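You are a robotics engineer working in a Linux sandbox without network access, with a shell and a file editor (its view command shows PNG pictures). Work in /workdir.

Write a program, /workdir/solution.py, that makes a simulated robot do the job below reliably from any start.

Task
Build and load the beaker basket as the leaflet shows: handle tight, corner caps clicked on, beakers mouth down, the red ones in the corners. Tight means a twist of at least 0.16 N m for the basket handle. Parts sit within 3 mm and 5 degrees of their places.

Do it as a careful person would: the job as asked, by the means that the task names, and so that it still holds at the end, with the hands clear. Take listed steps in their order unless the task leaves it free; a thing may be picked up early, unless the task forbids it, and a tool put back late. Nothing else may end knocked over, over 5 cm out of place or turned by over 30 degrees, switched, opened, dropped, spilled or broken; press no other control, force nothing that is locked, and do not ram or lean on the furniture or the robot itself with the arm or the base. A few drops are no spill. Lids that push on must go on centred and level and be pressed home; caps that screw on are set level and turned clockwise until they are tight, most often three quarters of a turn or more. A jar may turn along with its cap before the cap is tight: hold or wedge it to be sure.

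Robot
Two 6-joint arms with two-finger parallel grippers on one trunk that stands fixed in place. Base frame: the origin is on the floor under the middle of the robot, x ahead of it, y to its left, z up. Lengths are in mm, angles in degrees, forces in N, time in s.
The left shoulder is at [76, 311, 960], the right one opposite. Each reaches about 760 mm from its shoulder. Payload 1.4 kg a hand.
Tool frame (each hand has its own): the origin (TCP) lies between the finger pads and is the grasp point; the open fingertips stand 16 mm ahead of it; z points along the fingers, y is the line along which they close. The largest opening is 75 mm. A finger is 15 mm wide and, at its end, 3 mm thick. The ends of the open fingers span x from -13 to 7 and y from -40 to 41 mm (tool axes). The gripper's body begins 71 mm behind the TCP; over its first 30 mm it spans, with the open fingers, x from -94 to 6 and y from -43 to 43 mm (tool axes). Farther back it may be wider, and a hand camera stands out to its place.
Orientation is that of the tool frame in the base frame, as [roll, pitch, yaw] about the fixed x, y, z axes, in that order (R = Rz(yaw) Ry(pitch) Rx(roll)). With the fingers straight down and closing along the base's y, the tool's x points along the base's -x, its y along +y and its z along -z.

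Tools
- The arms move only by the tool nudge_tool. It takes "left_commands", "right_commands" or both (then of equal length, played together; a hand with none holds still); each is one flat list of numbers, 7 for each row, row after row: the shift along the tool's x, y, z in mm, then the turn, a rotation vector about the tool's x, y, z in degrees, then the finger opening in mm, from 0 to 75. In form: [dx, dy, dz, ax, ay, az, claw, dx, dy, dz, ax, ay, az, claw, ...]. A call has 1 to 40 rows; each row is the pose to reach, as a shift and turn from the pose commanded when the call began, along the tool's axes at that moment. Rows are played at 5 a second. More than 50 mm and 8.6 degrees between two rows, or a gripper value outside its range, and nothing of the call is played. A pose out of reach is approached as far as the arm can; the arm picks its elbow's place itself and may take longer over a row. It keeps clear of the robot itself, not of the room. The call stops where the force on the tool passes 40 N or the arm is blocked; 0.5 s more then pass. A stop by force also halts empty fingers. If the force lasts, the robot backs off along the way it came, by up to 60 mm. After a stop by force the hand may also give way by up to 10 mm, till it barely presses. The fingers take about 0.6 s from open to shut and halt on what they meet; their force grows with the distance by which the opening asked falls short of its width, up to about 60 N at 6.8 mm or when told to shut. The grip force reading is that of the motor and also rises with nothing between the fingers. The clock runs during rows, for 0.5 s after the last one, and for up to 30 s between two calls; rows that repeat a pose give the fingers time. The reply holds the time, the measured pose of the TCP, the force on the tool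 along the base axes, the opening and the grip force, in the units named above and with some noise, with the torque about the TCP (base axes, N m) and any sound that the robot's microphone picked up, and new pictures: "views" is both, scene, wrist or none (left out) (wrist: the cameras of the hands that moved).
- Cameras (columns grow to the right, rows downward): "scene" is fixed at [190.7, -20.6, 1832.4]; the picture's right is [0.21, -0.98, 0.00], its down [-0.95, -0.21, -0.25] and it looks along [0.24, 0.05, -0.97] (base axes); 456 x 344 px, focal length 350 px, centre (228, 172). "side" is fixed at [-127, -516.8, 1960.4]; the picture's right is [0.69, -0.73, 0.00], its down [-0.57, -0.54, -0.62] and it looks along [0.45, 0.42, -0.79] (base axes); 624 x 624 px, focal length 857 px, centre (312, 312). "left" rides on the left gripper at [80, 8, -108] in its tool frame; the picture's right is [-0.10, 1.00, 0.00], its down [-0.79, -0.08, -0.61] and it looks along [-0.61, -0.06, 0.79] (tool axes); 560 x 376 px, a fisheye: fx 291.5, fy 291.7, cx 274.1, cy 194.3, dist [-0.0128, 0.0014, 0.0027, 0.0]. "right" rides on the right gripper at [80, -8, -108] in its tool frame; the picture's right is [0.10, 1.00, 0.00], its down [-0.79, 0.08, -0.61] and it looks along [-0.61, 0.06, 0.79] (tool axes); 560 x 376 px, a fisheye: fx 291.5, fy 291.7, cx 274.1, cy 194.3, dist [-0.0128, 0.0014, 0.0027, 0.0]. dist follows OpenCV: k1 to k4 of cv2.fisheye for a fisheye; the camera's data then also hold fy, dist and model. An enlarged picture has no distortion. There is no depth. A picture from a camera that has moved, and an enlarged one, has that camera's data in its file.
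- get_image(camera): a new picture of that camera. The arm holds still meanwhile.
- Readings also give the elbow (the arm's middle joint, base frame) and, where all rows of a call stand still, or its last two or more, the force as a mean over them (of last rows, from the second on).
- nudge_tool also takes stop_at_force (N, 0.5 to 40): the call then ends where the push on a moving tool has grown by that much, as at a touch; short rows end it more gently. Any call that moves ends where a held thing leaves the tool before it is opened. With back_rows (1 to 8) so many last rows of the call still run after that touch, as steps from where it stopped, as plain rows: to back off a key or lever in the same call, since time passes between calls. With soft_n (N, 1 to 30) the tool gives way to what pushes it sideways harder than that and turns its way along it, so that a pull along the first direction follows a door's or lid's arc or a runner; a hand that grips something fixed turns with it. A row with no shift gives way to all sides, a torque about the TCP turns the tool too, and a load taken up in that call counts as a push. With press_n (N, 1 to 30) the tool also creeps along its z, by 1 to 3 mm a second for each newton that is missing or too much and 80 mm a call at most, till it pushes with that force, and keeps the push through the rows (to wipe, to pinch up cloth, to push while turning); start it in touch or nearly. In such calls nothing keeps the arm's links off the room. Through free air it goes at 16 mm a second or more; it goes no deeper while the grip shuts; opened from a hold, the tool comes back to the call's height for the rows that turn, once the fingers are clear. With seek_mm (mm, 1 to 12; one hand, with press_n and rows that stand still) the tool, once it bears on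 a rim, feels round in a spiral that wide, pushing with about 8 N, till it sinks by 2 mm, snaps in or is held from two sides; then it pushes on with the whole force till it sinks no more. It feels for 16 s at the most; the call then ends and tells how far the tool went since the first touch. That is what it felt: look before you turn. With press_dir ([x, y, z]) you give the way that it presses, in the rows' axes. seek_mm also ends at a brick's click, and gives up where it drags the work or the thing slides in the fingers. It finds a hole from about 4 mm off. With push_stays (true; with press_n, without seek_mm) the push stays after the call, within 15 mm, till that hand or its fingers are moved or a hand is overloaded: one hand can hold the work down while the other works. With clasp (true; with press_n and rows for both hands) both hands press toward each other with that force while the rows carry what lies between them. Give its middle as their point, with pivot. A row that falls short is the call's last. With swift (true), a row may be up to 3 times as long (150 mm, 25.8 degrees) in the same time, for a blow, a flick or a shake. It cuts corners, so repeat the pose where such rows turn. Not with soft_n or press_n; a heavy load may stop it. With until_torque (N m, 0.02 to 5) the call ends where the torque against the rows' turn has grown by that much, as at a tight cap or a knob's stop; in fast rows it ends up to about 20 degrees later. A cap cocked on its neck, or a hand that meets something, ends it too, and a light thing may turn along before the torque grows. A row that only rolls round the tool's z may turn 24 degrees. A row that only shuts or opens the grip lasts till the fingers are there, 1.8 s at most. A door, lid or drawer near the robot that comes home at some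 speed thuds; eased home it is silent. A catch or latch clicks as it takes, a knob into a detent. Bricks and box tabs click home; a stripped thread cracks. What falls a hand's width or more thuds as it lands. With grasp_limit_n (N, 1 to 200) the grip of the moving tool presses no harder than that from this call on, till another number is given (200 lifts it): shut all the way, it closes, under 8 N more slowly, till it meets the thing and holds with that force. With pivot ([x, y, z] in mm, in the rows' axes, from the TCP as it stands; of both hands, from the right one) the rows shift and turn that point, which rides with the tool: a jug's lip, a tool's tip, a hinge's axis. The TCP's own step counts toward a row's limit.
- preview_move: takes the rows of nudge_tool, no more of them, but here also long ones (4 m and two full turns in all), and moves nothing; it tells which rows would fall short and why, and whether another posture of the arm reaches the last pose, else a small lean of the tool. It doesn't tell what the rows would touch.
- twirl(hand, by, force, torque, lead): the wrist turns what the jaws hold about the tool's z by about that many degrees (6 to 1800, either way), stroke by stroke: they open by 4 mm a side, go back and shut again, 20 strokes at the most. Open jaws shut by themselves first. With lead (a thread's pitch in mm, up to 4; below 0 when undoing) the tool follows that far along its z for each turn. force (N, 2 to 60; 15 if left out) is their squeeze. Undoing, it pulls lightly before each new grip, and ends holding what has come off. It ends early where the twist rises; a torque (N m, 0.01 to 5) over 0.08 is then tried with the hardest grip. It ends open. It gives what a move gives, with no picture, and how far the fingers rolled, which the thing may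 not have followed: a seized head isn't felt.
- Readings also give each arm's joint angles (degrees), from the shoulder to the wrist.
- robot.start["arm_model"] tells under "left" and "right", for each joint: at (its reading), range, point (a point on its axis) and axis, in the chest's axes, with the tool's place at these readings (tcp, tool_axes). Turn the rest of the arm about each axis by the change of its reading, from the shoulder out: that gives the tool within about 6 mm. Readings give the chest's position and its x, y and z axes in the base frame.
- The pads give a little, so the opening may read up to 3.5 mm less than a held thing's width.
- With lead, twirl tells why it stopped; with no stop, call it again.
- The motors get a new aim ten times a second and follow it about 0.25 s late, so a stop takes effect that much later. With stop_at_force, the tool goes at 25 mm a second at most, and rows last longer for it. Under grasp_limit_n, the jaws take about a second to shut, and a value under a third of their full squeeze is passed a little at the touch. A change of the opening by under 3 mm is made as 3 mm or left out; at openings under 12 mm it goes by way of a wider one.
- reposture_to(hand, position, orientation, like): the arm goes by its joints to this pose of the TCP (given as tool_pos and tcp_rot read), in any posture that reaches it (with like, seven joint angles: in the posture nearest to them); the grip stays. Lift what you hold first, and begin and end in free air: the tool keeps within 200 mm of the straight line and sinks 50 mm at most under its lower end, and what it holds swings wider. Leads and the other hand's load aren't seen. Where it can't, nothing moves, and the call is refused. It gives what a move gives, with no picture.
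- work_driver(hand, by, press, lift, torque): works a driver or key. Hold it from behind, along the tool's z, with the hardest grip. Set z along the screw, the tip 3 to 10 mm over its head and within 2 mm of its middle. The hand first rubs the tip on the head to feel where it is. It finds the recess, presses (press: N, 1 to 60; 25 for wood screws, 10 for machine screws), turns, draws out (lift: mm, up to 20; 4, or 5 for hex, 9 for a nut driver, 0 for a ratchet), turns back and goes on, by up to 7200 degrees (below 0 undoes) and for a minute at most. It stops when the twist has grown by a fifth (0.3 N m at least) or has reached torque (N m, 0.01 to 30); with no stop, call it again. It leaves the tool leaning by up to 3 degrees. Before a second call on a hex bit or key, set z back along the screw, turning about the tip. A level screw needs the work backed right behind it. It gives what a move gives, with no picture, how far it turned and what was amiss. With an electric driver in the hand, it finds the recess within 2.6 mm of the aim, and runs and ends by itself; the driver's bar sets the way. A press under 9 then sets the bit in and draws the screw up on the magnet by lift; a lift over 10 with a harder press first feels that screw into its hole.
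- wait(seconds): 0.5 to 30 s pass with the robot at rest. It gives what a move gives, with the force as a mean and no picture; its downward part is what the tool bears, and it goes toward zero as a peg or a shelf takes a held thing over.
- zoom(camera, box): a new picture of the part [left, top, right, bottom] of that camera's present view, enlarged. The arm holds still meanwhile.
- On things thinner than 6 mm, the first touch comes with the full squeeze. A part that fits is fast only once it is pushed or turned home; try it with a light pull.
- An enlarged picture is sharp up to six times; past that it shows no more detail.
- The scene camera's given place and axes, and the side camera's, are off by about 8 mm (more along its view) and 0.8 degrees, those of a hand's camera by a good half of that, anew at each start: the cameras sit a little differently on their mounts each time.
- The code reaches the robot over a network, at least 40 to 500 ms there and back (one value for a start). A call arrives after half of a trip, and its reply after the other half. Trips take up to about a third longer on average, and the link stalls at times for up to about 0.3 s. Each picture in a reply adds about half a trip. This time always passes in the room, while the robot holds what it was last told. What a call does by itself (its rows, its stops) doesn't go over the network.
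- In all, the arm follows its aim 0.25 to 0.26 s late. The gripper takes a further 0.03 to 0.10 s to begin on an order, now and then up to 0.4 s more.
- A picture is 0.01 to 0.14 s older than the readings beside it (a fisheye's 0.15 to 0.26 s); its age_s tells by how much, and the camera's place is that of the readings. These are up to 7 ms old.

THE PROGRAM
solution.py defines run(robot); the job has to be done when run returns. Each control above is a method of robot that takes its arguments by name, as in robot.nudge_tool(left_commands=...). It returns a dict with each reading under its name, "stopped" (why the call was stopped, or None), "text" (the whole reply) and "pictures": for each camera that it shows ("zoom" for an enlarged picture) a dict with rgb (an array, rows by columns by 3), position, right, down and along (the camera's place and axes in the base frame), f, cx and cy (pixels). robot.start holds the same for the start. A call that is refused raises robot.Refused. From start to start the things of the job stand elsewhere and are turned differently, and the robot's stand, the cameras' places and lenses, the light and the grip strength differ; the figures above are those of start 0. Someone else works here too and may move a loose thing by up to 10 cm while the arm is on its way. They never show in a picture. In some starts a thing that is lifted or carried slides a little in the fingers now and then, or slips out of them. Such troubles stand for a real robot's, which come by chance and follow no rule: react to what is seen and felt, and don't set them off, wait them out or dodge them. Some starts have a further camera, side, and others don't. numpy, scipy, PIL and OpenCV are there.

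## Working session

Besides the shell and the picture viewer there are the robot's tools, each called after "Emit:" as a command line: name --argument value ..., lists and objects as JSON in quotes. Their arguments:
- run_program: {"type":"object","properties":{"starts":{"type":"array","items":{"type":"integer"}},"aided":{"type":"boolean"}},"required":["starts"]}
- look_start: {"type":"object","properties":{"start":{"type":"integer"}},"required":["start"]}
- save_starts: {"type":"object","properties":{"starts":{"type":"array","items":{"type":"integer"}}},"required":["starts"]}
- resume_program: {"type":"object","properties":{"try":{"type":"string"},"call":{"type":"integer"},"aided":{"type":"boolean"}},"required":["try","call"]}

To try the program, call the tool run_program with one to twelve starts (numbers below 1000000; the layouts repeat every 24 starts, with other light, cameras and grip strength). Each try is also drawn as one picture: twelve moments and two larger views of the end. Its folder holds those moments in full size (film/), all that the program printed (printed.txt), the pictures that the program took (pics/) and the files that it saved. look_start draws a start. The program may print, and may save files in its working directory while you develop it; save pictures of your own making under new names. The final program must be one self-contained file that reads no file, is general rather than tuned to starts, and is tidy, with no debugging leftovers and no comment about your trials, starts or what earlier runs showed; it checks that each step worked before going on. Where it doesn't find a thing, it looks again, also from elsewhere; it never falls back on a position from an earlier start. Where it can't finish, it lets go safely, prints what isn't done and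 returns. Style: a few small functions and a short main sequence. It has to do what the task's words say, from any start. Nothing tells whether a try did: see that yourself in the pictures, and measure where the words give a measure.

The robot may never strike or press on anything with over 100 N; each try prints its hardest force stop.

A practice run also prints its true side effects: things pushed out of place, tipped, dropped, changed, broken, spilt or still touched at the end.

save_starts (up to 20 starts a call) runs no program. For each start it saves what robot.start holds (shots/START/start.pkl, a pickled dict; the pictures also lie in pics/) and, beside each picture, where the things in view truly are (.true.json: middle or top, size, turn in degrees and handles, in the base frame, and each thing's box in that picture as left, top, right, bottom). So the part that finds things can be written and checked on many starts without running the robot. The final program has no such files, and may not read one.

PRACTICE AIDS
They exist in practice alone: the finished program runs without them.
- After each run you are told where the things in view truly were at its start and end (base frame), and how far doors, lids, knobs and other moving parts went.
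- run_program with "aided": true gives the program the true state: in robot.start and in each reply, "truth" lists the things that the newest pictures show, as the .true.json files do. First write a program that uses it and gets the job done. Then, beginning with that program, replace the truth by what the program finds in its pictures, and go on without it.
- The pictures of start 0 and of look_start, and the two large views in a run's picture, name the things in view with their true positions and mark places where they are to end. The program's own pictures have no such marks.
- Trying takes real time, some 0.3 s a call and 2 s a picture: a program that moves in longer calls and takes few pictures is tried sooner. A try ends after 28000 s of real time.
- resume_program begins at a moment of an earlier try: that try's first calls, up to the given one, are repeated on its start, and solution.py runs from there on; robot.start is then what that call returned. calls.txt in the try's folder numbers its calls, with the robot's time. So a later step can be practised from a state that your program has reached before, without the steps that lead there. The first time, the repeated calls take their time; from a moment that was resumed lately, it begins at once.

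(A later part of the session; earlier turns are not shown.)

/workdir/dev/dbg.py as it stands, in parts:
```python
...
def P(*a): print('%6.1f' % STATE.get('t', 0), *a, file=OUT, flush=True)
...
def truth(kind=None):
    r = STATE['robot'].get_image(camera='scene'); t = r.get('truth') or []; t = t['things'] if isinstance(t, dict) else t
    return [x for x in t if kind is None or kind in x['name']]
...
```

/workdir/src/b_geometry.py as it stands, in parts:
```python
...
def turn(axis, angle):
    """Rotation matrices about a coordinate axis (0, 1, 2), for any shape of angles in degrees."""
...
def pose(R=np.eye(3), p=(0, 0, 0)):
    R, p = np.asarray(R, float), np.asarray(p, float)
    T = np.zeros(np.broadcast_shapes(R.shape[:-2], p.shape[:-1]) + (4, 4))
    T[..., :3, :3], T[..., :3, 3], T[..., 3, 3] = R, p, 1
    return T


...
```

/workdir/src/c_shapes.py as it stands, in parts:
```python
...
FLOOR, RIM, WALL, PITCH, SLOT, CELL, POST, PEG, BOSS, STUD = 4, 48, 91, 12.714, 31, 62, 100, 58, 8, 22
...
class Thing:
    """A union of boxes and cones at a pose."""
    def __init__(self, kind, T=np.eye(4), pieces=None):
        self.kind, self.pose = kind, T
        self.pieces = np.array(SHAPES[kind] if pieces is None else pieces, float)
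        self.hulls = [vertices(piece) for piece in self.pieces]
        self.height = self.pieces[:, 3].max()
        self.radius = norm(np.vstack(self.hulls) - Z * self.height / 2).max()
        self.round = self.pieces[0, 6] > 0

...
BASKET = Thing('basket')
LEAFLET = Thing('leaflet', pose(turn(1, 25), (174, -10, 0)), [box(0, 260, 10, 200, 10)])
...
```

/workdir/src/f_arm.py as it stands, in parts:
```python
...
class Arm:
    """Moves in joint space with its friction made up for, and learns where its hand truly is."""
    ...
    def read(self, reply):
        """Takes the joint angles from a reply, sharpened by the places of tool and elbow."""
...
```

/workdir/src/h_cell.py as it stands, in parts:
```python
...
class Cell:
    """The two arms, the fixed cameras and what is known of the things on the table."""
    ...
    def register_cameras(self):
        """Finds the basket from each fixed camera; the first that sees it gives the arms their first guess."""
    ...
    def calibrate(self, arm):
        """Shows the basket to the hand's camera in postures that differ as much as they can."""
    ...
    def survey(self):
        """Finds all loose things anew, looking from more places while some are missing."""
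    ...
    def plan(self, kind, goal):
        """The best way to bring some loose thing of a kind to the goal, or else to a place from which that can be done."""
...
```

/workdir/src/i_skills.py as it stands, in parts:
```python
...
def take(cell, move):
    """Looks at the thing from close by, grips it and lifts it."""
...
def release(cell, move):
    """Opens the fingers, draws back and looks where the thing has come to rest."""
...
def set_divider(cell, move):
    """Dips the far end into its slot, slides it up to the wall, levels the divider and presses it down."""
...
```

```bash
cd /workdir && cat dev/dbg.py dev/lib.py dev/x2.py dev/mk.sh; for s in 0 3; do echo == $s; cat runs/012_start$s/out.txt | head -50; done; nproc; free -m
```

```text
# ================================================================ development hooks
import pickle, time, traceback
np.set_printoptions(precision=2, suppress=True, linewidth=220)
OUT = open('out.txt', 'w'); LOG = []; VIEWS = []; STATE = {}
def P(*a): print('%6.1f' % STATE.get('t', 0), *a, file=OUT, flush=True)
def keep(view, tag):
    d = dict(tag=tag, pose=view.pose, told=view.told, f=view.f, middle=view.middle, blur=view.blur, t=STATE.get('t', 0), png=cv2.imencode('.png', view.rgb)[1], screens=[(s.kind, s.pose, s.pieces) for s in view.screens])
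    with open('views.pkl', 'ab') as f: pickle.dump(d, f)
    STATE['nv'] = STATE.get('nv', -1) + 1; return STATE['nv']
def wrap(owner, name):
    def deco(f):
        old = getattr(owner, name) if owner else globals()[name]
        new = lambda *a, **k: f(old, *a, **k)
        setattr(owner, name, new) if owner else globals().__setitem__(name, new)
    return deco
@wrap(Arm, 'read')
def _(old, s, r):
    old(s, r); STATE['t'] = r.get('clock', 0)
    if r.get('stopped'): P('STOP', s.side, r['stopped'])
    for k in r:
        if k not in STATE.setdefault('keys', set(s.robot.start)) or 'sound' in k or 'heard' in k: STATE['keys'].add(k); P('KEY', k, str(r[k])[:150])
@wrap(Arm, 'send')
def _(old, s, c, **k):
    q0 = s.q
    try: old(s, c, **k)
    finally: LOG.append(dict(what='send', side=s.side, t=STATE['t'], c=np.array(c), q0=q0, q=s.q, w=s.width, claw=s.claw, fr=s.friction.copy(), F=np.r_[s.reply[s.side + '_ft_force'], s.reply[s.side + '_ft_torque']]))
@wrap(Arm, 'learn')
def _(old, s, view, known):
    e = offset(view.pose, s.camera(s.q, s.slack, s.model), s.tool[:3, 3]); old(s, view, known)
    LOG.append(dict(what='learn', side=s.side, q=s.q, slack=s.slack, C=view.pose, known=known, base=s.base, mount=s.mount, model=s.model.copy())); P('learn', s.side, len(s.sightings), e)
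def run(robot):
    STATE['robot'] = robot
    try: main(robot)
    except BaseException: P(traceback.format_exc()); print(traceback.format_exc()[-600:])
    finally:
        pickle.dump(LOG, open('log.pkl', 'wb')); P('cpu', time.process_time())
def truth(kind=None):
    r = STATE['robot'].get_image(camera='scene'); t = r.get('truth') or []; t = t['things'] if isinstance(t, dict) else t
    return [x for x in t if kind is None or kind in x['name']]
@wrap(None, 'refit')
def _(old, thing, views, others, reaches, spread):
    T = thing.pose; r = old(thing, views, others, reaches, spread)
    if views[0].blur < .5:
        if STATE.get('lastviews') is not views: STATE['lastviews'] = views; STATE['ids'] = [keep(v, 'close') for v in views]
        P('  refit', thing.kind, STATE['ids'], '%.2f %d' % r, 'at', thing.centre, 'moved', offset(thing.pose, T, thing.centre))
        LOG.append(dict(what='refit', t=STATE['t'], kind=thing.kind, ids=STATE['ids'], T0=T, T=thing.pose, others=[(o.kind, o.pose, o.pieces) for o in others], reaches=reaches, spread=spread, share=r[0]))
    return r
@wrap(Cell, 'seek')
def _(old, s, views, fallen):
    ids = [keep(v, 'survey') for v in views] if not fallen else ''
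    old(s, views, fallen); P('seek', fallen, ids, [(t.kind[:3], *t.centre.round().astype(int).tolist()) for t in s.loose])
    LOG.append(dict(what='seek', ids=ids, built=[(o.kind, o.pose) for o in s.built], loose=[(o.kind, o.pose) for o in s.loose]))
@wrap(Cell, 'plan')
def _(old, s, kind, goal):
    m = old(s, kind, goal); P('PLAN', kind, m.goal[:3, 3], m.arm.side, 'from', m.thing.centre, 'tilt %.0f cost %.1f' % (np.degrees(np.arctan2(m.grip[0, 2], -m.grip[2, 2])), m.cost), 'at', apply(m.grip, PAD), 'rooms', np.array(m.rooms), 'open', m.opening); return m
@wrap(Arm, 'align')
def _(old, s, goal, point, within, yaw=0.):
    n = len(LOG); e0 = offset(goal, s.tool, apply(s.tool @ inv(goal), point)); old(s, goal, point, within, yaw)
    P('  align', len(LOG) - n, 'calls', e0[:3], '->', offset(goal, s.tool, apply(s.tool @ inv(goal), point)))
def where(s): return (s.tool @ s.held[0])[:3, 3] if s.held else apply(s.tool, PAD)
@wrap(Arm, 'line')
def _(old, s, goal, *a, **k):
    old(s, goal, *a, **k); P('  line', where(s), 'err', offset(s.tool, goal, where(s)), s.sounds)
@wrap(Arm, 'push')
def _(old, s, force, *a, **k):
    w = where(s); old(s, force, *a, **k); P('  push', force, w, '->', where(s), 'F', LOG[-2]['F'][:3], s.sounds)
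@wrap(Arm, 'grip')
def _(old, s, *a, **k):
    old(s, *a, **k); P('  grip', a, s.width, s.reply[s.side + '_grip_force'])
def save_state(c, name):
    pickle.dump(dict(arms=[{k: v for k, v in a.__dict__.items() if k not in ('robot', 'lens')} for a in c.arms], cameras=c.cameras, loose=c.loose, built=c.built), open(name, 'wb'))
import glob, pickle, time, sys, os, json
for _f in sorted(glob.glob('/workdir/src/[a-z]_*.py')): exec(compile(open(_f).read(), _f, 'exec'))
np.set_printoptions(precision=2, suppress=True, linewidth=220)
def draw(v, P, col=(0, 0, 255), im=None, k=2, r=9):
    im = cv2.resize(v.rgb[..., ::-1], None, fx=k, fy=k, interpolation=cv2.INTER_CUBIC) if im is None else im
    for u in (v.px(P) + .5) * k - .5:
        if np.abs(u).max() < 5000: cv2.circle(im, tuple(np.round(u * 8).astype(int)), r, col, -1, cv2.LINE_AA, 3)
    return im
def sheet(ims, cols, w, out='/workdir/tmp/a.png', names=None):
    T = []
    for i, im in enumerate(ims):
        s = w / max(im.shape[:2]); t = cv2.resize(im, None, fx=s, fy=s, interpolation=cv2.INTER_AREA)
        if names: cv2.putText(t, str(names[i]), (3, 14), 0, .5, (0, 255, 255), 1)
        T.append(t)
    rows = []
    for i in range(0, len(T), cols):
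        h = max(t.shape[0] for t in T[i:i + cols]); r = np.zeros((h, w * cols, 3), 'u1')
        for j, t in enumerate(T[i:i + cols]): r[:t.shape[0], j * w:j * w + t.shape[1]] = t[:, :w]
        rows.append(r)
    cv2.imwrite(out, np.vstack(rows))
def load_views(run):
    out = []
    with open(f'/workdir/runs/{run}/views.pkl', 'rb') as f:
        while True:
            try: d = pickle.load(f)
            except EOFError: return out
            v = View(dict(rgb=cv2.imdecode(d['png'], 1), f=d['f'], cx=d['middle'][0] + .5, cy=d['middle'][1] + .5, position=d['told'][:3, 3], right=d['told'][:3, 0], down=d['told'][:3, 1], along=d['told'][:3, 2]))
            v.pose, v.tag, v.t, v.blur = d['pose'], d['tag'], d['t'], d.get('blur', .8); v.screens = [Thing(*s) for s in d['screens']]; out.append(v)
def show(v, things, k=1):
    im = cv2.resize(v.rgb[..., ::-1], None, fx=k, fy=k, interpolation=cv2.INTER_CUBIC)
    for t in things:
        P, _ = outline(t, v)
        if len(P): draw(v, P[v.shows(P, [o for o in things if o is not t])], (255, 0, 255), im, k, 5)
    return im
def truth_of(start):
    out = {}
    for f in glob.glob(f'/workdir/shots/{start % 24}/pics/*.true.json'):
        for t in json.load(open(f))['things']: out[tuple(t['centre'])] = t
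    return list(out.values())
def basket_of(start):
    c = min((t['centre'] for t in truth_of(start) if t['name'] == 'divider'), key=lambda c: c[1])
    return np.array([round((c[0] - 60) / 50) * 50 - 5, round((c[1] + 220) / 50) * 50 + 40, 742.])
def fake_arms(start):
    st = pickle.load(open('/workdir/shots/0/start.pkl', 'rb')); Arm.reset = lambda s, q: None; out = []
    for side in ('right', 'left'):
        A = Arm(type('R', (), dict(start=st)), side); A.base = pose(p=A.foot - basket_of(start)); out.append(A)
    return out
def true_things(start, flip=0):
    B = basket_of(start); out = []; n = 0
    for t in sorted(truth_of(start), key=lambda t: -t['centre'][1]):
        c = np.array(t['centre']) - B
        if t['name'] == 'divider': kind = 'yellow' if n < 2 else 'teal'; n += 1; R = turn(2, t['yaw']) @ turn(0, -t['tilt'] if t['tilt'] < 90 else 0)
        elif 'beaker' in t['name']: kind, R = 'red', np.eye(3)
        elif 'cap' in t['name']: kind, R = 'green', np.eye(3)
        else: kind, R = 'black', turn(2, t['yaw'] + 90 + 180 * flip) @ turn(1, 88 if t['tilt'] > 85 else 82)
        th = Thing(kind); th.pose = pose(R, c - R @ th.centre); out.append(th)
    return out
def main(robot):
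    c = Cell(robot); c.register_cameras()
    for arm in c.arms: c.calibrate(arm)
    c.survey()
    for kind, goals in (('yellow', [pose(p=(0, s * SLOT, FLOOR)) for s in (1, -1)]), ('teal', [pose(turn(2, 90), (s * SLOT, 0, FLOOR)) for s in (1, -1)])):
        for goal in goals:
            m = c.plan(kind, goal); take(c, m); set_divider(c, m); release(c, m); c.loose.remove(m.thing); c.built.append(m.thing)
            P('TRUE', [(t['centre'], t['yaw'], t['tilt']) for t in truth('divider')])
#!/bin/bash
cd /workdir; cat src/[a-z]_*.py > solution.py; if [ -n "$1" ]; then cat dev/dbg.py >> solution.py; for f in "$@"; do cat dev/$f.py >> solution.py; done; fi; python3 -m py_compile solution.py; wc -l solution.py
== 0
   8.9 KEY right joints allow a turn about the tool's z of [110.0, -130.0]
   8.9 learn right 1 [ 3.76 -8.81  7.77  0.32 -0.25 -2.75]
  14.1 learn right 2 [12.25 -1.96 -1.53 -0.59  0.84  0.18]
  18.5 learn right 3 [ 0.8  -0.48 -0.54  0.17  0.08 -0.08]
  22.5 learn right 4 [ 1.05  0.75 -0.9  -0.14 -0.11  0.07]
  28.1 learn right 5 [-0.16 -1.25 -0.71 -0.09 -0.1  -0.09]
  33.2 learn right 6 [ 0.69 -0.13 -0.44  0.36  0.06  0.28]
  36.8 learn right 7 [-0.02 -0.7  -1.1   0.04 -0.09 -0.03]
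  40.8 learn right 8 [-0.84  0.01 -0.9   0.05 -0.1   0.09]
  54.5 KEY left joints allow a turn about the tool's z of [130.0, -110.0]
  54.5 learn left 1 [ 6.62 -6.18  4.85 -0.51 -2.68  0.16]
  60.4 learn left 2 [ 4.31  4.02 -1.78 -0.7   0.44  0.14]
  64.2 learn left 3 [-0.36  1.63 -1.84  0.2  -0.16  0.22]
  69.1 learn left 4 [-0.03  0.22  0.09  0.26 -0.21 -0.05]
  73.6 learn left 5 [ 1.    0.2  -0.26 -0.15 -0.15 -0.13]
  77.0 learn left 6 [ 0.23  0.35 -1.02  0.12  0.01 -0.2 ]
  82.3 learn left 7 [ 2.11  0.69  0.57  0.08 -0.07  0.05]
  85.9 learn left 8 [-0.39 -0.09 -0.94  0.23  0.09 -0.11]
 113.2 seek False [0, 1, 2, 3, 4, 5] [('red', 165, 278, 36), ('red', -53, 165, 36), ('red', 57, 256, 35), ('blu', 60, 184, 34), ('blu', 137, 178, 34), ('blu', -19, 278, 35), ('blu', -114, 244, 37), ('yel', 64, -153, 33), ('yel', 68, -177, 33), ('tea', 66, -261, 32), ('tea', 64, -226, 30), ('gre', -170, -113, 8), ('gre', -151, -67, 8), ('gre', -158, -251, 8), ('gre', -141, -12, 9), ('bla', -74, -178, 13)]
 113.2 seek True  [('red', 165, 278, 35), ('red', -53, 164, 36), ('red', 57, 256, 35), ('blu', 60, 184, 34), ('blu', 136, 178, 34), ('blu', -19, 278, 35), ('blu', -113, 244, 37), ('yel', 64, -153, 33), ('yel', 68, -177, 33), ('tea', 66, -261, 32), ('tea', 63, -226, 30), ('gre', -170, -113, 8), ('gre', -151, -67, 8), ('gre', -158, -251, 8), ('gre', -141, -12, 9), ('bla', -74, -178, 13)]
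 148.8 seek False [6, 7, 8, 9, 10, 11, 12, 13] [('red', 165, 279, 35), ('red', -53, 164, 37), ('red', 56, 256, 35), ('red', -143, 171, 38), ('blu', -20, 277, 36), ('blu', 60, 184, 34), ('blu', 137, 178, 34), ('blu', -114, 245, 36), ('yel', 64, -153, 31), ('yel', 68, -176, 30), ('tea', 64, -225, 29), ('tea', 65, -261, 31), ('gre', -170, -113, 7), ('gre', -151, -67, 8), ('gre', -158, -251, 6), ('gre', -141, -12, 9), ('bla', -73, -178, 10)]
 148.8 Traceback (most recent call last):
  File "solution.py", line 1261, in run
    try: main(robot)
         ~~~~^^^^^^^
  File "solution.py", line 1306, in main
    m = c.plan(kind, goal); take(c, m); set_divider(c, m); release(c, m); c.loose.remove(m.thing); c.built.append(m.thing)
  File "solution.py", line 1241, in <lambda>
    new = lambda *a, **k: f(old, *a, **k)
                          ~^^^^^^^^^^^^^^
  File "solution.py", line 1283, in _
    m = old(s, kind, goal); P('PLAN', kind, m.goal[:3, 3], m.arm.side, 'from', m.thing.centre, 'tilt %.0f cost %.1f' % (np.degrees(np.arctan2(m.grip[0, 2], -m.grip[2, 2])), m.cost), 'at', apply(m.grip, PAD), 'rooms', np.array(m.rooms), 'open', m.opening); return m
  File "solution.py", line 1060, in plan
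    moves = [Move(arm, thing, goal, self.things(thing) + [RACK] * thing.round) for thing in things for arm in self.arms]
                                                         ~~~~~~~^~~~~~~~~~~~~
TypeError: can't multiply sequence by non-int of type 'numpy.bool'

 148.8 cpu 33.47350231
== 3
  10.7 KEY right joints allow a turn about the tool's z of [120.0, -120.0]
  10.7 learn right 1 [-7.09 19.27 19.11  1.64 -2.21 -0.7 ]
  16.9 learn right 2 [ 3.56 -3.85  1.49  0.77 -0.43 -0.37]
  20.5 learn right 3 [-0.17  0.94  1.4  -0.26  0.01  0.08]
  24.5 learn right 4 [-0.28 -0.92  0.5   0.09 -0.09 -0.01]
  29.6 learn right 5 [ 1.16 -1.35  0.1  -0.16  0.01 -0.15]
  35.6 learn right 6 [-0.07 -2.08 -1.05  0.09  0.03  0.2 ]
  39.6 learn right 7 [ 0.7  -0.4  -1.11 -0.15  0.08  0.03]
  44.1 learn right 8 [-0.3   0.26 -1.12  0.04 -0.17  0.06]
  58.9 KEY left joints allow a turn about the tool's z of [130.0, -110.0]
  58.9 learn left 1 [-0.41 24.9  14.74  3.7  -1.18 -1.51]
  65.1 learn left 2 [ 2.42 -1.51 -1.4   0.19 -0.41  0.41]
  69.1 learn left 3 [ 0.03  0.97  0.16  0.33 -0.    0.05]
  73.1 learn left 4 [ 1.25  0.37 -0.05 -0.09 -0.12  0.04]
  76.7 learn left 5 [-0.46  0.35  1.35 -0.02 -0.08  0.03]
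  83.5 learn left 6 [ 0.39  1.78 -1.19 -0.1  -0.19 -0.2 ]
  88.8 learn left 7 [-0.43  1.48  2.16 -0.51 -0.32 -0.06]
  92.5 learn left 8 [ 0.16  0.44 -0.6  -0.09 -0.01 -0.06]
 117.7 seek False [0, 1, 2, 3, 4, 5] [('red', -111, 180, 35), ('red', 133, 260, 36), ('red', 60, 244, 35), ('red', -23, 162, 36), ('blu', -18, 275, 36), ('blu', 54, 173, 36), ('blu', 125, 150, 36), ('blu', -124, 287, 36), ('yel', 63, -122, 21), ('yel', 66, -189, 27), ('tea', 62, -272, 29), ('tea', 66, -226, 26), ('gre', -157, -12, 6), ('gre', -100, -161, 6), ('gre', -89, -267, 6), ('gre', -148, 89, 7), ('bla', -174, -105, 11)]
 117.7 Traceback (most recent call last):
  File "solution.py", line 1261, in run
    try: main(robot)
         ~~~~^^^^^^^
  File "solution.py", line 1306, in main
    m = c.plan(kind, goal); take(c, m); set_divider(c, m); release(c, m); c.loose.remove(m.thing); c.built.append(m.thing)
  File "solution.py", line 1241, in <lambda>
    new = lambda *a, **k: f(old, *a, **k)
                          ~^^^^^^^^^^^^^^
  File "solution.py", line 1283, in _
    m = old(s, kind, goal); P('PLAN', kind, m.goal[:3, 3], m.arm.side, 'from', m.thing.centre, 'tilt %.0f cost %.1f' % (np.degrees(np.arctan2(m.grip[0, 2], -m.grip[2, 2])), m.cost), 'at', apply(m.grip, PAD), 'rooms', np.array(m.rooms), 'open', m.opening); return m
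  File "solution.py", line 1060, in plan
    moves = [Move(arm, thing, goal, self.things(thing) + [RACK] * thing.round) for thing in things for arm in self.arms]
                                                         ~~~~~~~^~~~~~~~~~~~~
TypeError: can't multiply sequence by non-int of type 'numpy.bool'

 117.7 cpu 17.245439988
2
               total        used        free      shared  buff/cache   available
Mem:            3984         239        3838          13          60        3744
Swap:              0           0           0
```

View /workdir/start0/pics/000_side.png

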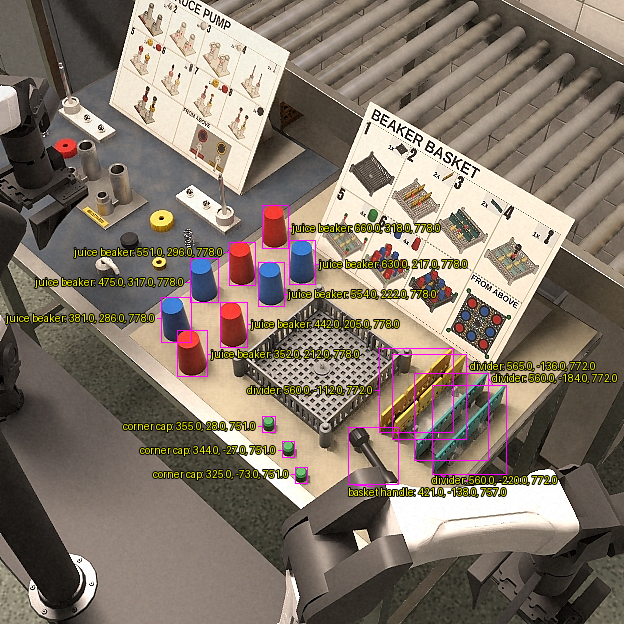

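```bash
cd /workdir && sed -i 's/self.round = self.pieces\[0, 6\] > 0/self.round = bool(self.pieces[0, 6])/' src/c_shapes.py && dev/mk.sh x2 && ls runs/012_start0 runs/012_start0/film | head -40 && tail -5 runs/012_start0/calls.txt
```

```text
1307 solution.py
runs/012_start0:
calls.txt
film
film.png
log.pkl
out.txt
pics
printed.txt
solution.py
views.pkl

runs/012_start0/film:
00_0s.png
01_14s.png
02_23s.png
03_33s.png
04_49s.png
05_55s.png
06_69s.png
07_77s.png
08_94s.png
09_113s.png
10_131s.png
11_149s.png
56 148.8 s nudge_tool
57 148.8 s zoom
58 148.9 s zoom
59 149.1 s zoom
60 149.2 s zoom
```

```bash
cd /workdir && python3 - <<'E'
s=open('dev/dbg.py').read()
i=s.index('def save_state')
s=s[:i]+'''class Counted:
    def __init__(s, r): s.r, s.start, s.Refused = r, r.start, r.Refused
    def __getattr__(s, name):
        def call(**k):
            STATE['calls'] = STATE.get('calls', 0) + 1; r = getattr(s.r, name)(**k); STATE['text'] = r.get('text'); return r
        return call
def tdump(t): return None if t is None else (t.kind, t.pose, t.pieces, {k: v for k, v in t.__dict__.items()})
def tload(d): t = Thing(*d[:3]); t.__dict__.update(d[3]); return t
def checkpoint(c):
    n = STATE['calls']; P('CHECKPOINT', n)
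    pickle.dump(dict(start={k: v for k, v in c.robot.start.items()}, arms=[{k: v for k, v in a.__dict__.items() if k not in ('robot', 'held')} for a in c.arms], held=[a.held and (a.held[0], tdump(a.held[1])) for a in c.arms],
        rest={k: v for k, v in c.__dict__.items() if k not in ('robot', 'arms', 'loose', 'built', 'fixtures')}, loose=list(map(tdump, c.loose)), built=list(map(tdump, c.built)), fixtures=list(map(tdump, c.fixtures[2:]))), open(f'ck{n}.pkl', 'wb'))
def restore(robot, run, n):
    d = pickle.load(open(f'/workdir/runs/{run}/ck{n}.pkl', 'rb')); c = Cell.__new__(Cell); robot.start = d['start']; STATE['calls'] = n
    c.robot, c.arms, c.loose, c.built, c.fixtures = robot, [], list(map(tload, d['loose'])), list(map(tload, d['built'])), [BASKET, LEAFLET] + list(map(tload, d['fixtures'])); c.__dict__.update(d['rest'])
    for a, h in zip(d['arms'], d['held']):
        A = Arm.__new__(Arm); A.__dict__.update(a); A.robot = robot; A.held = h and (h[0], tload(h[1])); c.arms.append(A)
    return c
'''
s=s.replace("    STATE['robot'] = robot\n","    STATE['robot'] = robot = Counted(robot)\n")
open('dev/dbg.py','w').write(s)
E
cat > dev/x2.py <<'E'
def main(robot):
    c = Cell(robot); c.register_cameras()
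    for arm in c.arms: c.calibrate(arm)
    c.survey()
    for kind, goals in (('yellow', [pose(p=(0, s * SLOT, FLOOR)) for s in (1, -1)]), ('teal', [pose(turn(2, 90), (s * SLOT, 0, FLOOR)) for s in (1, -1)])):
        for goal in goals:
            checkpoint(c)
            m = c.plan(kind, goal); take(c, m); set_divider(c, m); release(c, m); c.loose.remove(m.thing); c.built.append(m.thing)
            P('TRUE', [(t['centre'], t['yaw'], t['tilt']) for t in truth('divider')])
    checkpoint(c)
E
dev/mk.sh x2
```

```text
1325 solution.py
```

Emit:
run_program --starts '[0,3]' --aided true

```text
start 0: the program ran to its end; ended at 388 s after 234 calls; force stops 0; side effects: none; picture: runs/013_start0/film.png
truly, at the start (base frame, mm): divider middle [560.0, -112.0, 772.0], turned 0.0 degrees; divider middle [565.0, -136.0, 772.0], turned 0.0 degrees; divider middle [560.0, -184.0, 772.0], turned 0.0 degrees; divider middle [560.0, -220.0, 772.0], turned 0.0 degrees; juice beaker middle [352.0, 212.0, 778.0], turned 92.0 degrees; juice beaker middle [381.0, 286.0, 778.0], turned 64.0 degrees; juice beaker middle [442.0, 205.0, 778.0], turned 89.0 degrees; juice beaker middle [475.0, 317.0, 778.0], turned 94.0 degrees; juice beaker middle [554.0, 222.0, 778.0], turned 85.0 degrees; juice beaker middle [551.0, 296.0, 778.0], turned 74.0 degrees; juice beaker middle [630.0, 217.0, 778.0], turned 91.0 degrees; juice beaker middle [660.0, 318.0, 778.0], turned 67.0 degrees; basket handle middle [421.0, -138.0, 757.0], turned -106.0 degrees; corner cap middle [344.0, -27.0, 751.0], turned -106.0 degrees; corner cap middle [325.0, -73.0, 751.0], turned 58.0 degrees; corner cap middle [355.0, 28.0, 751.0], turned 86.0 degrees
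truly, at the end (base frame, mm): divider middle [494.0, 9.0, 774.0], turned 0.0 degrees; divider middle [494.0, 71.0, 774.0], turned 0.0 degrees; divider middle [463.0, 39.0, 774.0], turned 90.0 degrees; divider middle [525.0, 40.0, 774.0], turned 90.0 degrees; juice beaker middle [352.0, 212.0, 778.0], turned 92.0 degrees; juice beaker middle [381.0, 286.0, 778.0], turned 64.0 degrees; juice beaker middle [442.0, 205.0, 778.0], turned 89.0 degrees; juice beaker middle [475.0, 317.0, 778.0], turned 94.0 degrees; juice beaker middle [554.0, 222.0, 778.0], turned 85.0 degrees; juice beaker middle [551.0, 296.0, 778.0], turned 74.0 degrees; juice beaker middle [630.0, 217.0, 778.0], turned 91.0 degrees; juice beaker middle [660.0, 318.0, 778.0], turned 67.0 degrees; basket handle middle [421.0, -138.0, 757.0], turned -106.0 degrees; corner cap middle [344.0, -27.0, 751.0], turned -106.0 degrees; corner cap middle [325.0, -73.0, 751.0], turned 58.0 degrees; corner cap middle [355.0, 28.0, 751.0], turned 86.0 degrees

start 3: the program ran to its end; ended at 302 s after 164 calls; force stops 0; side effects: none; picture: runs/013_start3/film.png
truly, at the start (base frame, mm): divider middle [509.0, -183.0, 765.0], turned -2.0 degrees; divider middle [510.0, -248.0, 772.0], turned 0.0 degrees; divider middle [510.0, -284.0, 772.0], turned 0.0 degrees; divider middle [509.0, -330.0, 772.0], turned 0.0 degrees; juice beaker middle [334.0, 120.0, 778.0], turned 81.0 degrees; juice beaker middle [321.0, 227.0, 778.0], turned 70.0 degrees; juice beaker middle [422.0, 102.0, 778.0], turned 92.0 degrees; juice beaker middle [426.0, 214.0, 778.0], turned 96.0 degrees; juice beaker middle [498.0, 113.0, 778.0], turned 90.0 degrees; juice beaker middle [504.0, 184.0, 778.0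], turned 98.0 degrees; juice beaker middle [570.0, 91.0, 778.0], turned 90.0 degrees; juice beaker middle [578.0, 200.0, 778.0], turned 93.0 degrees; basket handle middle [272.0, -164.0, 756.0], turned 171.0 degrees; corner cap middle [289.0, -71.0, 751.0], turned -40.0 degrees; corner cap middle [357.0, -325.0, 751.0], turned -26.0 degrees; corner cap middle [298.0, 29.0, 751.0], turned 8.0 degrees
truly, at the end (base frame, mm): divider middle [445.0, -90.0, 774.0], turned 0.0 degrees; divider middle [445.0, -28.0, 774.0], turned 0.0 degrees; divider middle [414.0, -59.0, 774.0], turned 90.0 degrees; divider middle [476.0, -59.0, 805.0], turned 90.0 degrees; juice beaker middle [334.0, 120.0, 778.0], turned 81.0 degrees; juice beaker middle [321.0, 227.0, 778.0], turned 70.0 degrees; juice beaker middle [422.0, 102.0, 778.0], turned 92.0 degrees; juice beaker middle [426.0, 214.0, 778.0], turned 96.0 degrees; juice beaker middle [498.0, 113.0, 778.0], turned 90.0 degrees; juice beaker middle [504.0, 184.0, 778.0], turned 98.0 degrees; juice beaker middle [570.0, 91.0, 778.0], turned 90.0 degrees; juice beaker middle [578.0, 200.0, 778.0], turned 93.0 degrees; basket handle middle [272.0, -164.0, 756.0], turned 171.0 degrees; corner cap middle [289.0, -71.0, 751.0], turned -40.0 degrees; corner cap middle [357.0, -325.0, 751.0], turned -26.0 degrees; corner cap middle [298.0, 29.0, 751.0], turned 8.0 degrees
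```

```bash
cd /workdir && sed -n '/CHECKPOINT/,$p' runs/013_start3/out.txt | cut -c1-190
```

```text
 119.0 CHECKPOINT 50
 119.0 PLAN yellow [ 0. 31.  4.] right from [  65.55 -189.24   27.22] tilt 10 cost 1.9 at [ 0.  0. 42.] rooms [12.78 24.33] open 24.0
 138.2   refit yellow [6, 7, 8] 0.77 306 at [  65.54 -188.57   26.55] moved [-0.    0.7  -0.64  3.01 -0.08  0.16]
 141.7   line [  65.1  -189.67   65.7 ] err [-0.5  -0.56 -0.84 -0.07  0.07  0.24] 
 141.7   align 1 calls [ -1.67  -0.46 -20.48] -> [ 0.5   0.55  0.84  0.07 -0.07 -0.24]
 143.7   line [  64.63 -190.34   41.45] err [-0.93 -1.23 -1.08 -0.1   0.27  0.07] 
 145.4   align 1 calls [0.93 1.22 1.08] -> [-0.53  0.16  0.13 -0.17 -0.    0.08]
 147.7 KEY left_mean force [0.08, 0.27, 0.34]
 147.7 KEY right_mean force [-0.32, 0.0, 0.09]
 147.7   grip (0, 40) 3.2 33.9
 150.1   line [  65.46 -189.22   60.32] err [-0.2  -0.12 -2.22 -0.04  0.26 -0.03] 
 153.5 learn right 9 [-0.37  0.5   0.3   0.01  0.01  0.04]
 153.5   refit yellow [9, 10, 11] 0.85 187 at [-3.54 29.2  96.68] moved [-0.86 -0.63  2.18  0.24  0.59  0.08]
 153.5   refit yellow [9, 10, 11] 0.86 185 at [-3.81 29.15 97.48] moved [-1.14 -0.67  2.97  0.27  0.45  0.03]
 157.1   line [-0.41 30.   50.61] err [-0.42 -1.   -2.39 -0.08  0.1  -0.23] 
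 158.9   align 2 calls [  4.07   1.68 -17.69] -> [-0.25  0.46  2.27 -0.1  -0.02 -0.17]
 158.9 learn right 10 [-0.03  0.08  0.26 -0.   -0.03 -0.07]
 158.9   refit yellow [12, 13, 14] 0.85 186 at [ 0.38 30.39 76.93] moved [-0.07  0.06  0.05  0.18 -0.96 -0.09]
 158.9   refit yellow [12, 13, 14] 0.85 186 at [ 0.41 30.34 77.22] moved [-0.05  0.    0.34  0.15 -1.21 -0.12]
 162.3   line [ 0.38 30.64 37.59] err [ 0.38 -0.36 -0.41  0.08 -0.15 -0.06] 
 164.6   line [ 0.65 30.41  4.99] err [ 0.65 -0.59  0.99  0.16 -0.36 -0.05] 
 167.8   push [-0. -0. -8.] [ 0.65 30.41  4.99] -> [ 0.66 30.5   4.9 ] F [ 1.3  0.4 12.9] 
 169.2   grip (14,) 14.4 0.0
 171.4   line [ 1.33 30.71 89.59] err [-0.6  -0.18 -0.15 -0.13  0.15  0.08] 
 171.4 learn right 11 [-0.7   0.92 -0.18  0.02 -0.01  0.03]
 171.4   refit yellow [15, 16, 17] 0.86 247 at [ 0.85 30.9  30.91] moved [ 0.36  0.49 -0.   -0.65 -0.1   0.14]
 171.4 TRUE [([509.0, -183.0, 765.0], -2.0, 32), ([444.0, -28.0, 774.0], 0.0, 0), ([510.0, -284.0, 772.0], 0.0, 0), ([509.0, -330.0, 772.0], 0.0, 0)]
 171.4 CHECKPOINT 78
 171.4 PLAN yellow [  0. -31.   4.] right from [  62.68 -122.24   20.81] tilt 5 cost 4.1 at [ 0.  0. 42.] rooms [ 3.2  24.59] open 17.0
 176.9 learn right 12 [ 0.03  0.74  0.08  0.04 -0.01 -0.05]
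 176.9   refit yellow [18, 19, 20] 0.85 254 at [  63.18 -123.4    20.05] moved [ 0.5  -1.15 -0.76  0.46 -0.05  0.07]
 180.6   line [  62.42 -112.22   55.17] err [-0.85 -0.4  -2.17 -0.19  0.06  0.15] 
 180.6   align 1 calls [  1.51  -5.18 -24.11] -> [ 0.85  0.39  2.17  0.19 -0.06 -0.15]
 182.6   line [  62.57 -114.47   31.73] err [-0.8   0.06 -1.76 -0.18  0.13  0.02] 
 182.6   align 0 calls [ 0.8  -0.07  1.77] -> [ 0.8  -0.07  1.77  0.18 -0.13 -0.02]
 184.9   grip (0, 40) 3.2 34.5
 187.5   line [  64.18 -117.08   50.06] err [ 0.96 -1.58 -3.67 -0.18  0.15 -0.35] 
 190.3 learn right 13 [-0.12 -0.78 -0.12 -0.08 -0.03 -0.18]
 190.3   refit yellow [21, 22, 23] 0.75 180 at [  5.1  -31.51  99.25] moved [ 1.17  0.01  4.07 -0.04  1.42  0.39]
 190.3   refit yellow [21, 22, 23] 0.83 180 at [  5.6  -31.51 102.02] moved [ 1.54 -0.    6.88  0.12 -0.27  0.29]
 193.7   line [ -0.95 -31.86  51.02] err [-0.97 -0.86 -1.97 -0.02  0.31 -0.24] 
 199.2   align 4 calls [ -6.01   0.6  -23.03] -> [ 0.16  0.65  1.99  0.14 -0.07 -0.25]
 199.2 learn right 14 [-0.73 -0.23  0.18 -0.02 -0.01 -0.19]
 199.2   refit yellow [24, 25, 26] 0.81 185 at [ -0.43 -31.21  77.62] moved [0.24 0.02 0.16 0.25 0.12 0.01]
 199.2   refit yellow [24, 25, 26] 0.82 184 at [ -0.33 -31.22  77.7 ] moved [0.34 0.01 0.24 0.26 0.11 0.01]
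 202.7   line [ -0.16 -30.43  36.12] err [-0.16  0.57 -1.88  0.11 -0.02 -0.07] 
 204.9   line [  0.7  -31.06   5.52] err [ 0.69 -0.06  1.53  0.11 -0.44 -0.08] 
 208.1   push [-0. -0. -8.] [  0.7  -31.06   5.52] -> [  0.27 -30.48   5.69] F [ 0.1 -0.7 10.6] 
 209.5   grip (14,) 14.4 0.1
 211.7   line [ -5.31 -31.69  85.51] err [ 0.31  0.27 -0.62  0.08 -0.13 -0.04] 
 211.7 learn right 15 [ 0.1  -0.59  0.05 -0.09 -0.03 -0.2 ]
 211.7   refit yellow [27, 28, 29] 0.82 262 at [ -1.22 -30.69  32.45] moved [-1.29 -0.13  0.76  1.45 -0.2  -0.32]
 211.7 TRUE [([445.0, -91.0, 774.0], 0.0, 0), ([444.0, -28.0, 774.0], 0.0, 0), ([510.0, -284.0, 772.0], 0.0, 0), ([509.0, -330.0, 772.0], 0.0, 0)]
 211.7 CHECKPOINT 107
 211.7 PLAN teal [31.  0.  4.] right from [  62.11 -271.29   29.16] tilt 15 cost 2.7 at [ 0.  0. 42.] rooms [12.82 12.89] open 24.0
 217.2   refit teal [30, 31, 32] 0.82 317 at [  64.28 -271.82   25.82] moved [ 2.16 -0.5  -3.36  0.58  0.17 -0.11]
 220.6   line [  63.39 -272.17   63.13] err [-0.96 -0.45 -2.68  0.09  0.22 -0.09] 
 220.6   align 1 calls [  2.53  -1.83 -21.92] -> [ 0.95  0.45  2.68 -0.09 -0.22  0.09]
 222.6   line [  63.31 -271.73   40.16] err [-1.04 -0.01 -1.65  0.09  0.29 -0.03] 
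 222.6   align 0 calls [1.03 0.01 1.65] -> [ 1.03  0.01  1.65 -0.09 -0.29  0.03]
 225.3   grip (0, 40) 3.2 34.2
 227.7   line [  61.83 -272.1    59.32] err [-2.41 -0.52 -2.49 -0.05  0.29 -0.09] 
 233.3 learn right 16 [-1.45  0.71  0.23 -0.11 -0.1  -0.  ]
 233.3   refit teal [33, 34, 35] 0.86 231 at [30.57 -0.4  95.47] moved [ 0.39 -0.29  2.88  0.33  0.33  0.07]
 233.3   refit teal [33, 34, 35] 0.87 229 at [30.63 -0.51 95.74] moved [ 0.45 -0.4   3.15  0.3   0.3   0.08]
 236.8   line [29.34 -1.48 59.7 ] err [-1.66 -1.5  -1.29 -0.3   0.33  0.33] 
 240.4   align 3 calls [ 0.7   0.41 -8.47] -> [ 0.59 -0.25  1.42 -0.02 -0.19  0.3 ]
 240.4 learn right 17 [-0.6  -0.68  0.1  -0.11 -0.09 -0.07]
 240.4   refit teal [36, 37, 38] 0.87 233 at [30.86 -0.95 85.32] moved [-0.2   0.01 -0.32 -0.01  0.17  0.02]
 240.4   refit teal [36, 37, 38] 0.87 233 at [30.85 -0.94 85.3 ] moved [-0.2   0.01 -0.34 -0.01  0.17  0.02]
 244.4   line [31.73 -2.2  45.91] err [ 0.67 -2.1   7.94 -0.76 -0.38 -0.09] 
 248.6   push [-0. -0. -4.] [31.73 -2.2  45.91] -> [30.39  0.53 34.3 ] F [-3.3 -1.6  3.5] 
 250.8   line [31.26  1.54 33.19] err [-0.18  1.51 29.2   0.05 -0.86  0.11] 
 254.1   push [-0. -0. -8.] [31.26  1.54 33.19] -> [31.34  2.15 34.08] F [ 1.7  1.7 14.1] 
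 255.3   grip (14,) 14.2 0.1
 257.5   line [ 31.53   1.61 118.29] err [ 1.13  0.01  1.1   0.04 -0.05 -0.03] 
 257.5 learn right 18 [-0.62  0.12  0.04 -0.14 -0.12 -0.09]
 257.5   refit teal [39, 40, 41] 0.44 309 at [30.97  1.14 60.36] moved [ 0.06 -0.98  0.28 -0.18  1.43 -0.56]
 257.5 TRUE [([445.0, -91.0, 774.0], 0.0, 0), ([445.0, -28.0, 774.0], 0.0, 1), ([510.0, -284.0, 772.0], 0.0, 0), ([476.0, -60.0, 805.0], 90.0, 8)]
 257.5 CHECKPOINT 137
 257.5 PLAN teal [-31.   0.   4.] right from [  65.48 -226.     27.1 ] tilt 15 cost 2.6 at [ 0.  0. 42.] rooms [12.41 13.16] open 24.0
 265.1   refit teal [42, 43, 44] 0.76 317 at [  65.65 -225.18   25.07] moved [ 0.16  0.99 -1.96  4.73 -0.01  0.13]
 268.6   line [  65.56 -225.61   64.34] err [-0.44  0.12 -0.71 -0.12  0.16  0.01] 
 268.6   align 1 calls [  0.23  -1.44 -22.67] -> [ 0.44 -0.12  0.72  0.12 -0.16 -0.01]
 270.6   line [  63.58 -224.9    40.7 ] err [-2.21  0.82 -0.35  0.12  0.28  0.11] 
 272.3   align 1 calls [ 2.2  -0.83  0.36] -> [-1.09 -0.62  0.11  0.02  0.49 -0.09]
 274.6   grip (0, 40) 3.2 33.2
 277.0   line [  66.43 -224.46   59.45] err [ 0.49  0.8  -1.61 -0.07 -0.02  0.08] 
 283.4 learn right 19 [ 0.77 -1.25 -0.07 -0.03 -0.01 -0.16]
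 283.4   refit teal [45, 46, 47] 0.87 238 at [-29.66  -3.95  96.57] moved [ 0.11 -0.79  3.28  0.74  0.39  0.09]
 283.4   refit teal [45, 46, 47] 0.87 237 at [-29.6   -4.08  96.82] moved [ 0.18 -0.92  3.53  0.74  0.38  0.09]
 287.0   line [-31.39   0.09  59.08] err [-0.4   0.08 -1.92 -0.22  0.21  0.09] 
 287.0   align 1 calls [-0.95  3.83 -9.57] -> [ 0.39 -0.09  1.92  0.22 -0.21 -0.09]
 287.0 learn right 20 [ 0.15 -0.76 -0.   -0.01 -0.01 -0.18]
 287.0   refit teal [48, 49, 50] 0.87 232 at [-31.73   0.27  85.45] moved [ 0.03 -0.24  0.24 -0.2  -0.02  0.04]
 287.0   refit teal [48, 49, 50] 0.87 232 at [-31.72   0.24  85.48] moved [ 0.04 -0.27  0.27 -0.21 -0.02  0.04]
 291.0   line [-31.59   0.59  36.63] err [-0.6   0.59 -1.37 -0.15  0.27  0.05] 
 293.4   line [-31.16   0.77   4.52] err [-0.16  0.77  0.52 -0.06  0.12  0.1 ] 
 296.6   push [-0. -0. -8.] [-31.16   0.77   4.52] -> [-31.37   1.17   4.25] F [ 0.8  0.4 12.3] 
 298.2   grip (14,) 14.4 0.1
 300.4   line [-29.18   4.39  88.56] err [ 2.2   1.03  0.62  0.15 -0.28 -0.  ] 
 300.4 learn right 21 [ 0.09 -0.41  0.04  0.02 -0.05 -0.13]
 300.4   refit teal [51, 52, 53] 0.73 244 at [-31.51   1.22  30.6 ] moved [-0.22  0.02  0.36  0.24  0.99 -0.03]
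 300.4 TRUE [([445.0, -90.0, 774.0], 0.0, 0), ([445.0, -28.0, 774.0], 0.0, 0), ([414.0, -59.0, 774.0], 90.0, 0), ([476.0, -59.0, 805.0], 90.0, 8)]
 300.4 CHECKPOINT 164
 300.4 cpu 25.926860844
```

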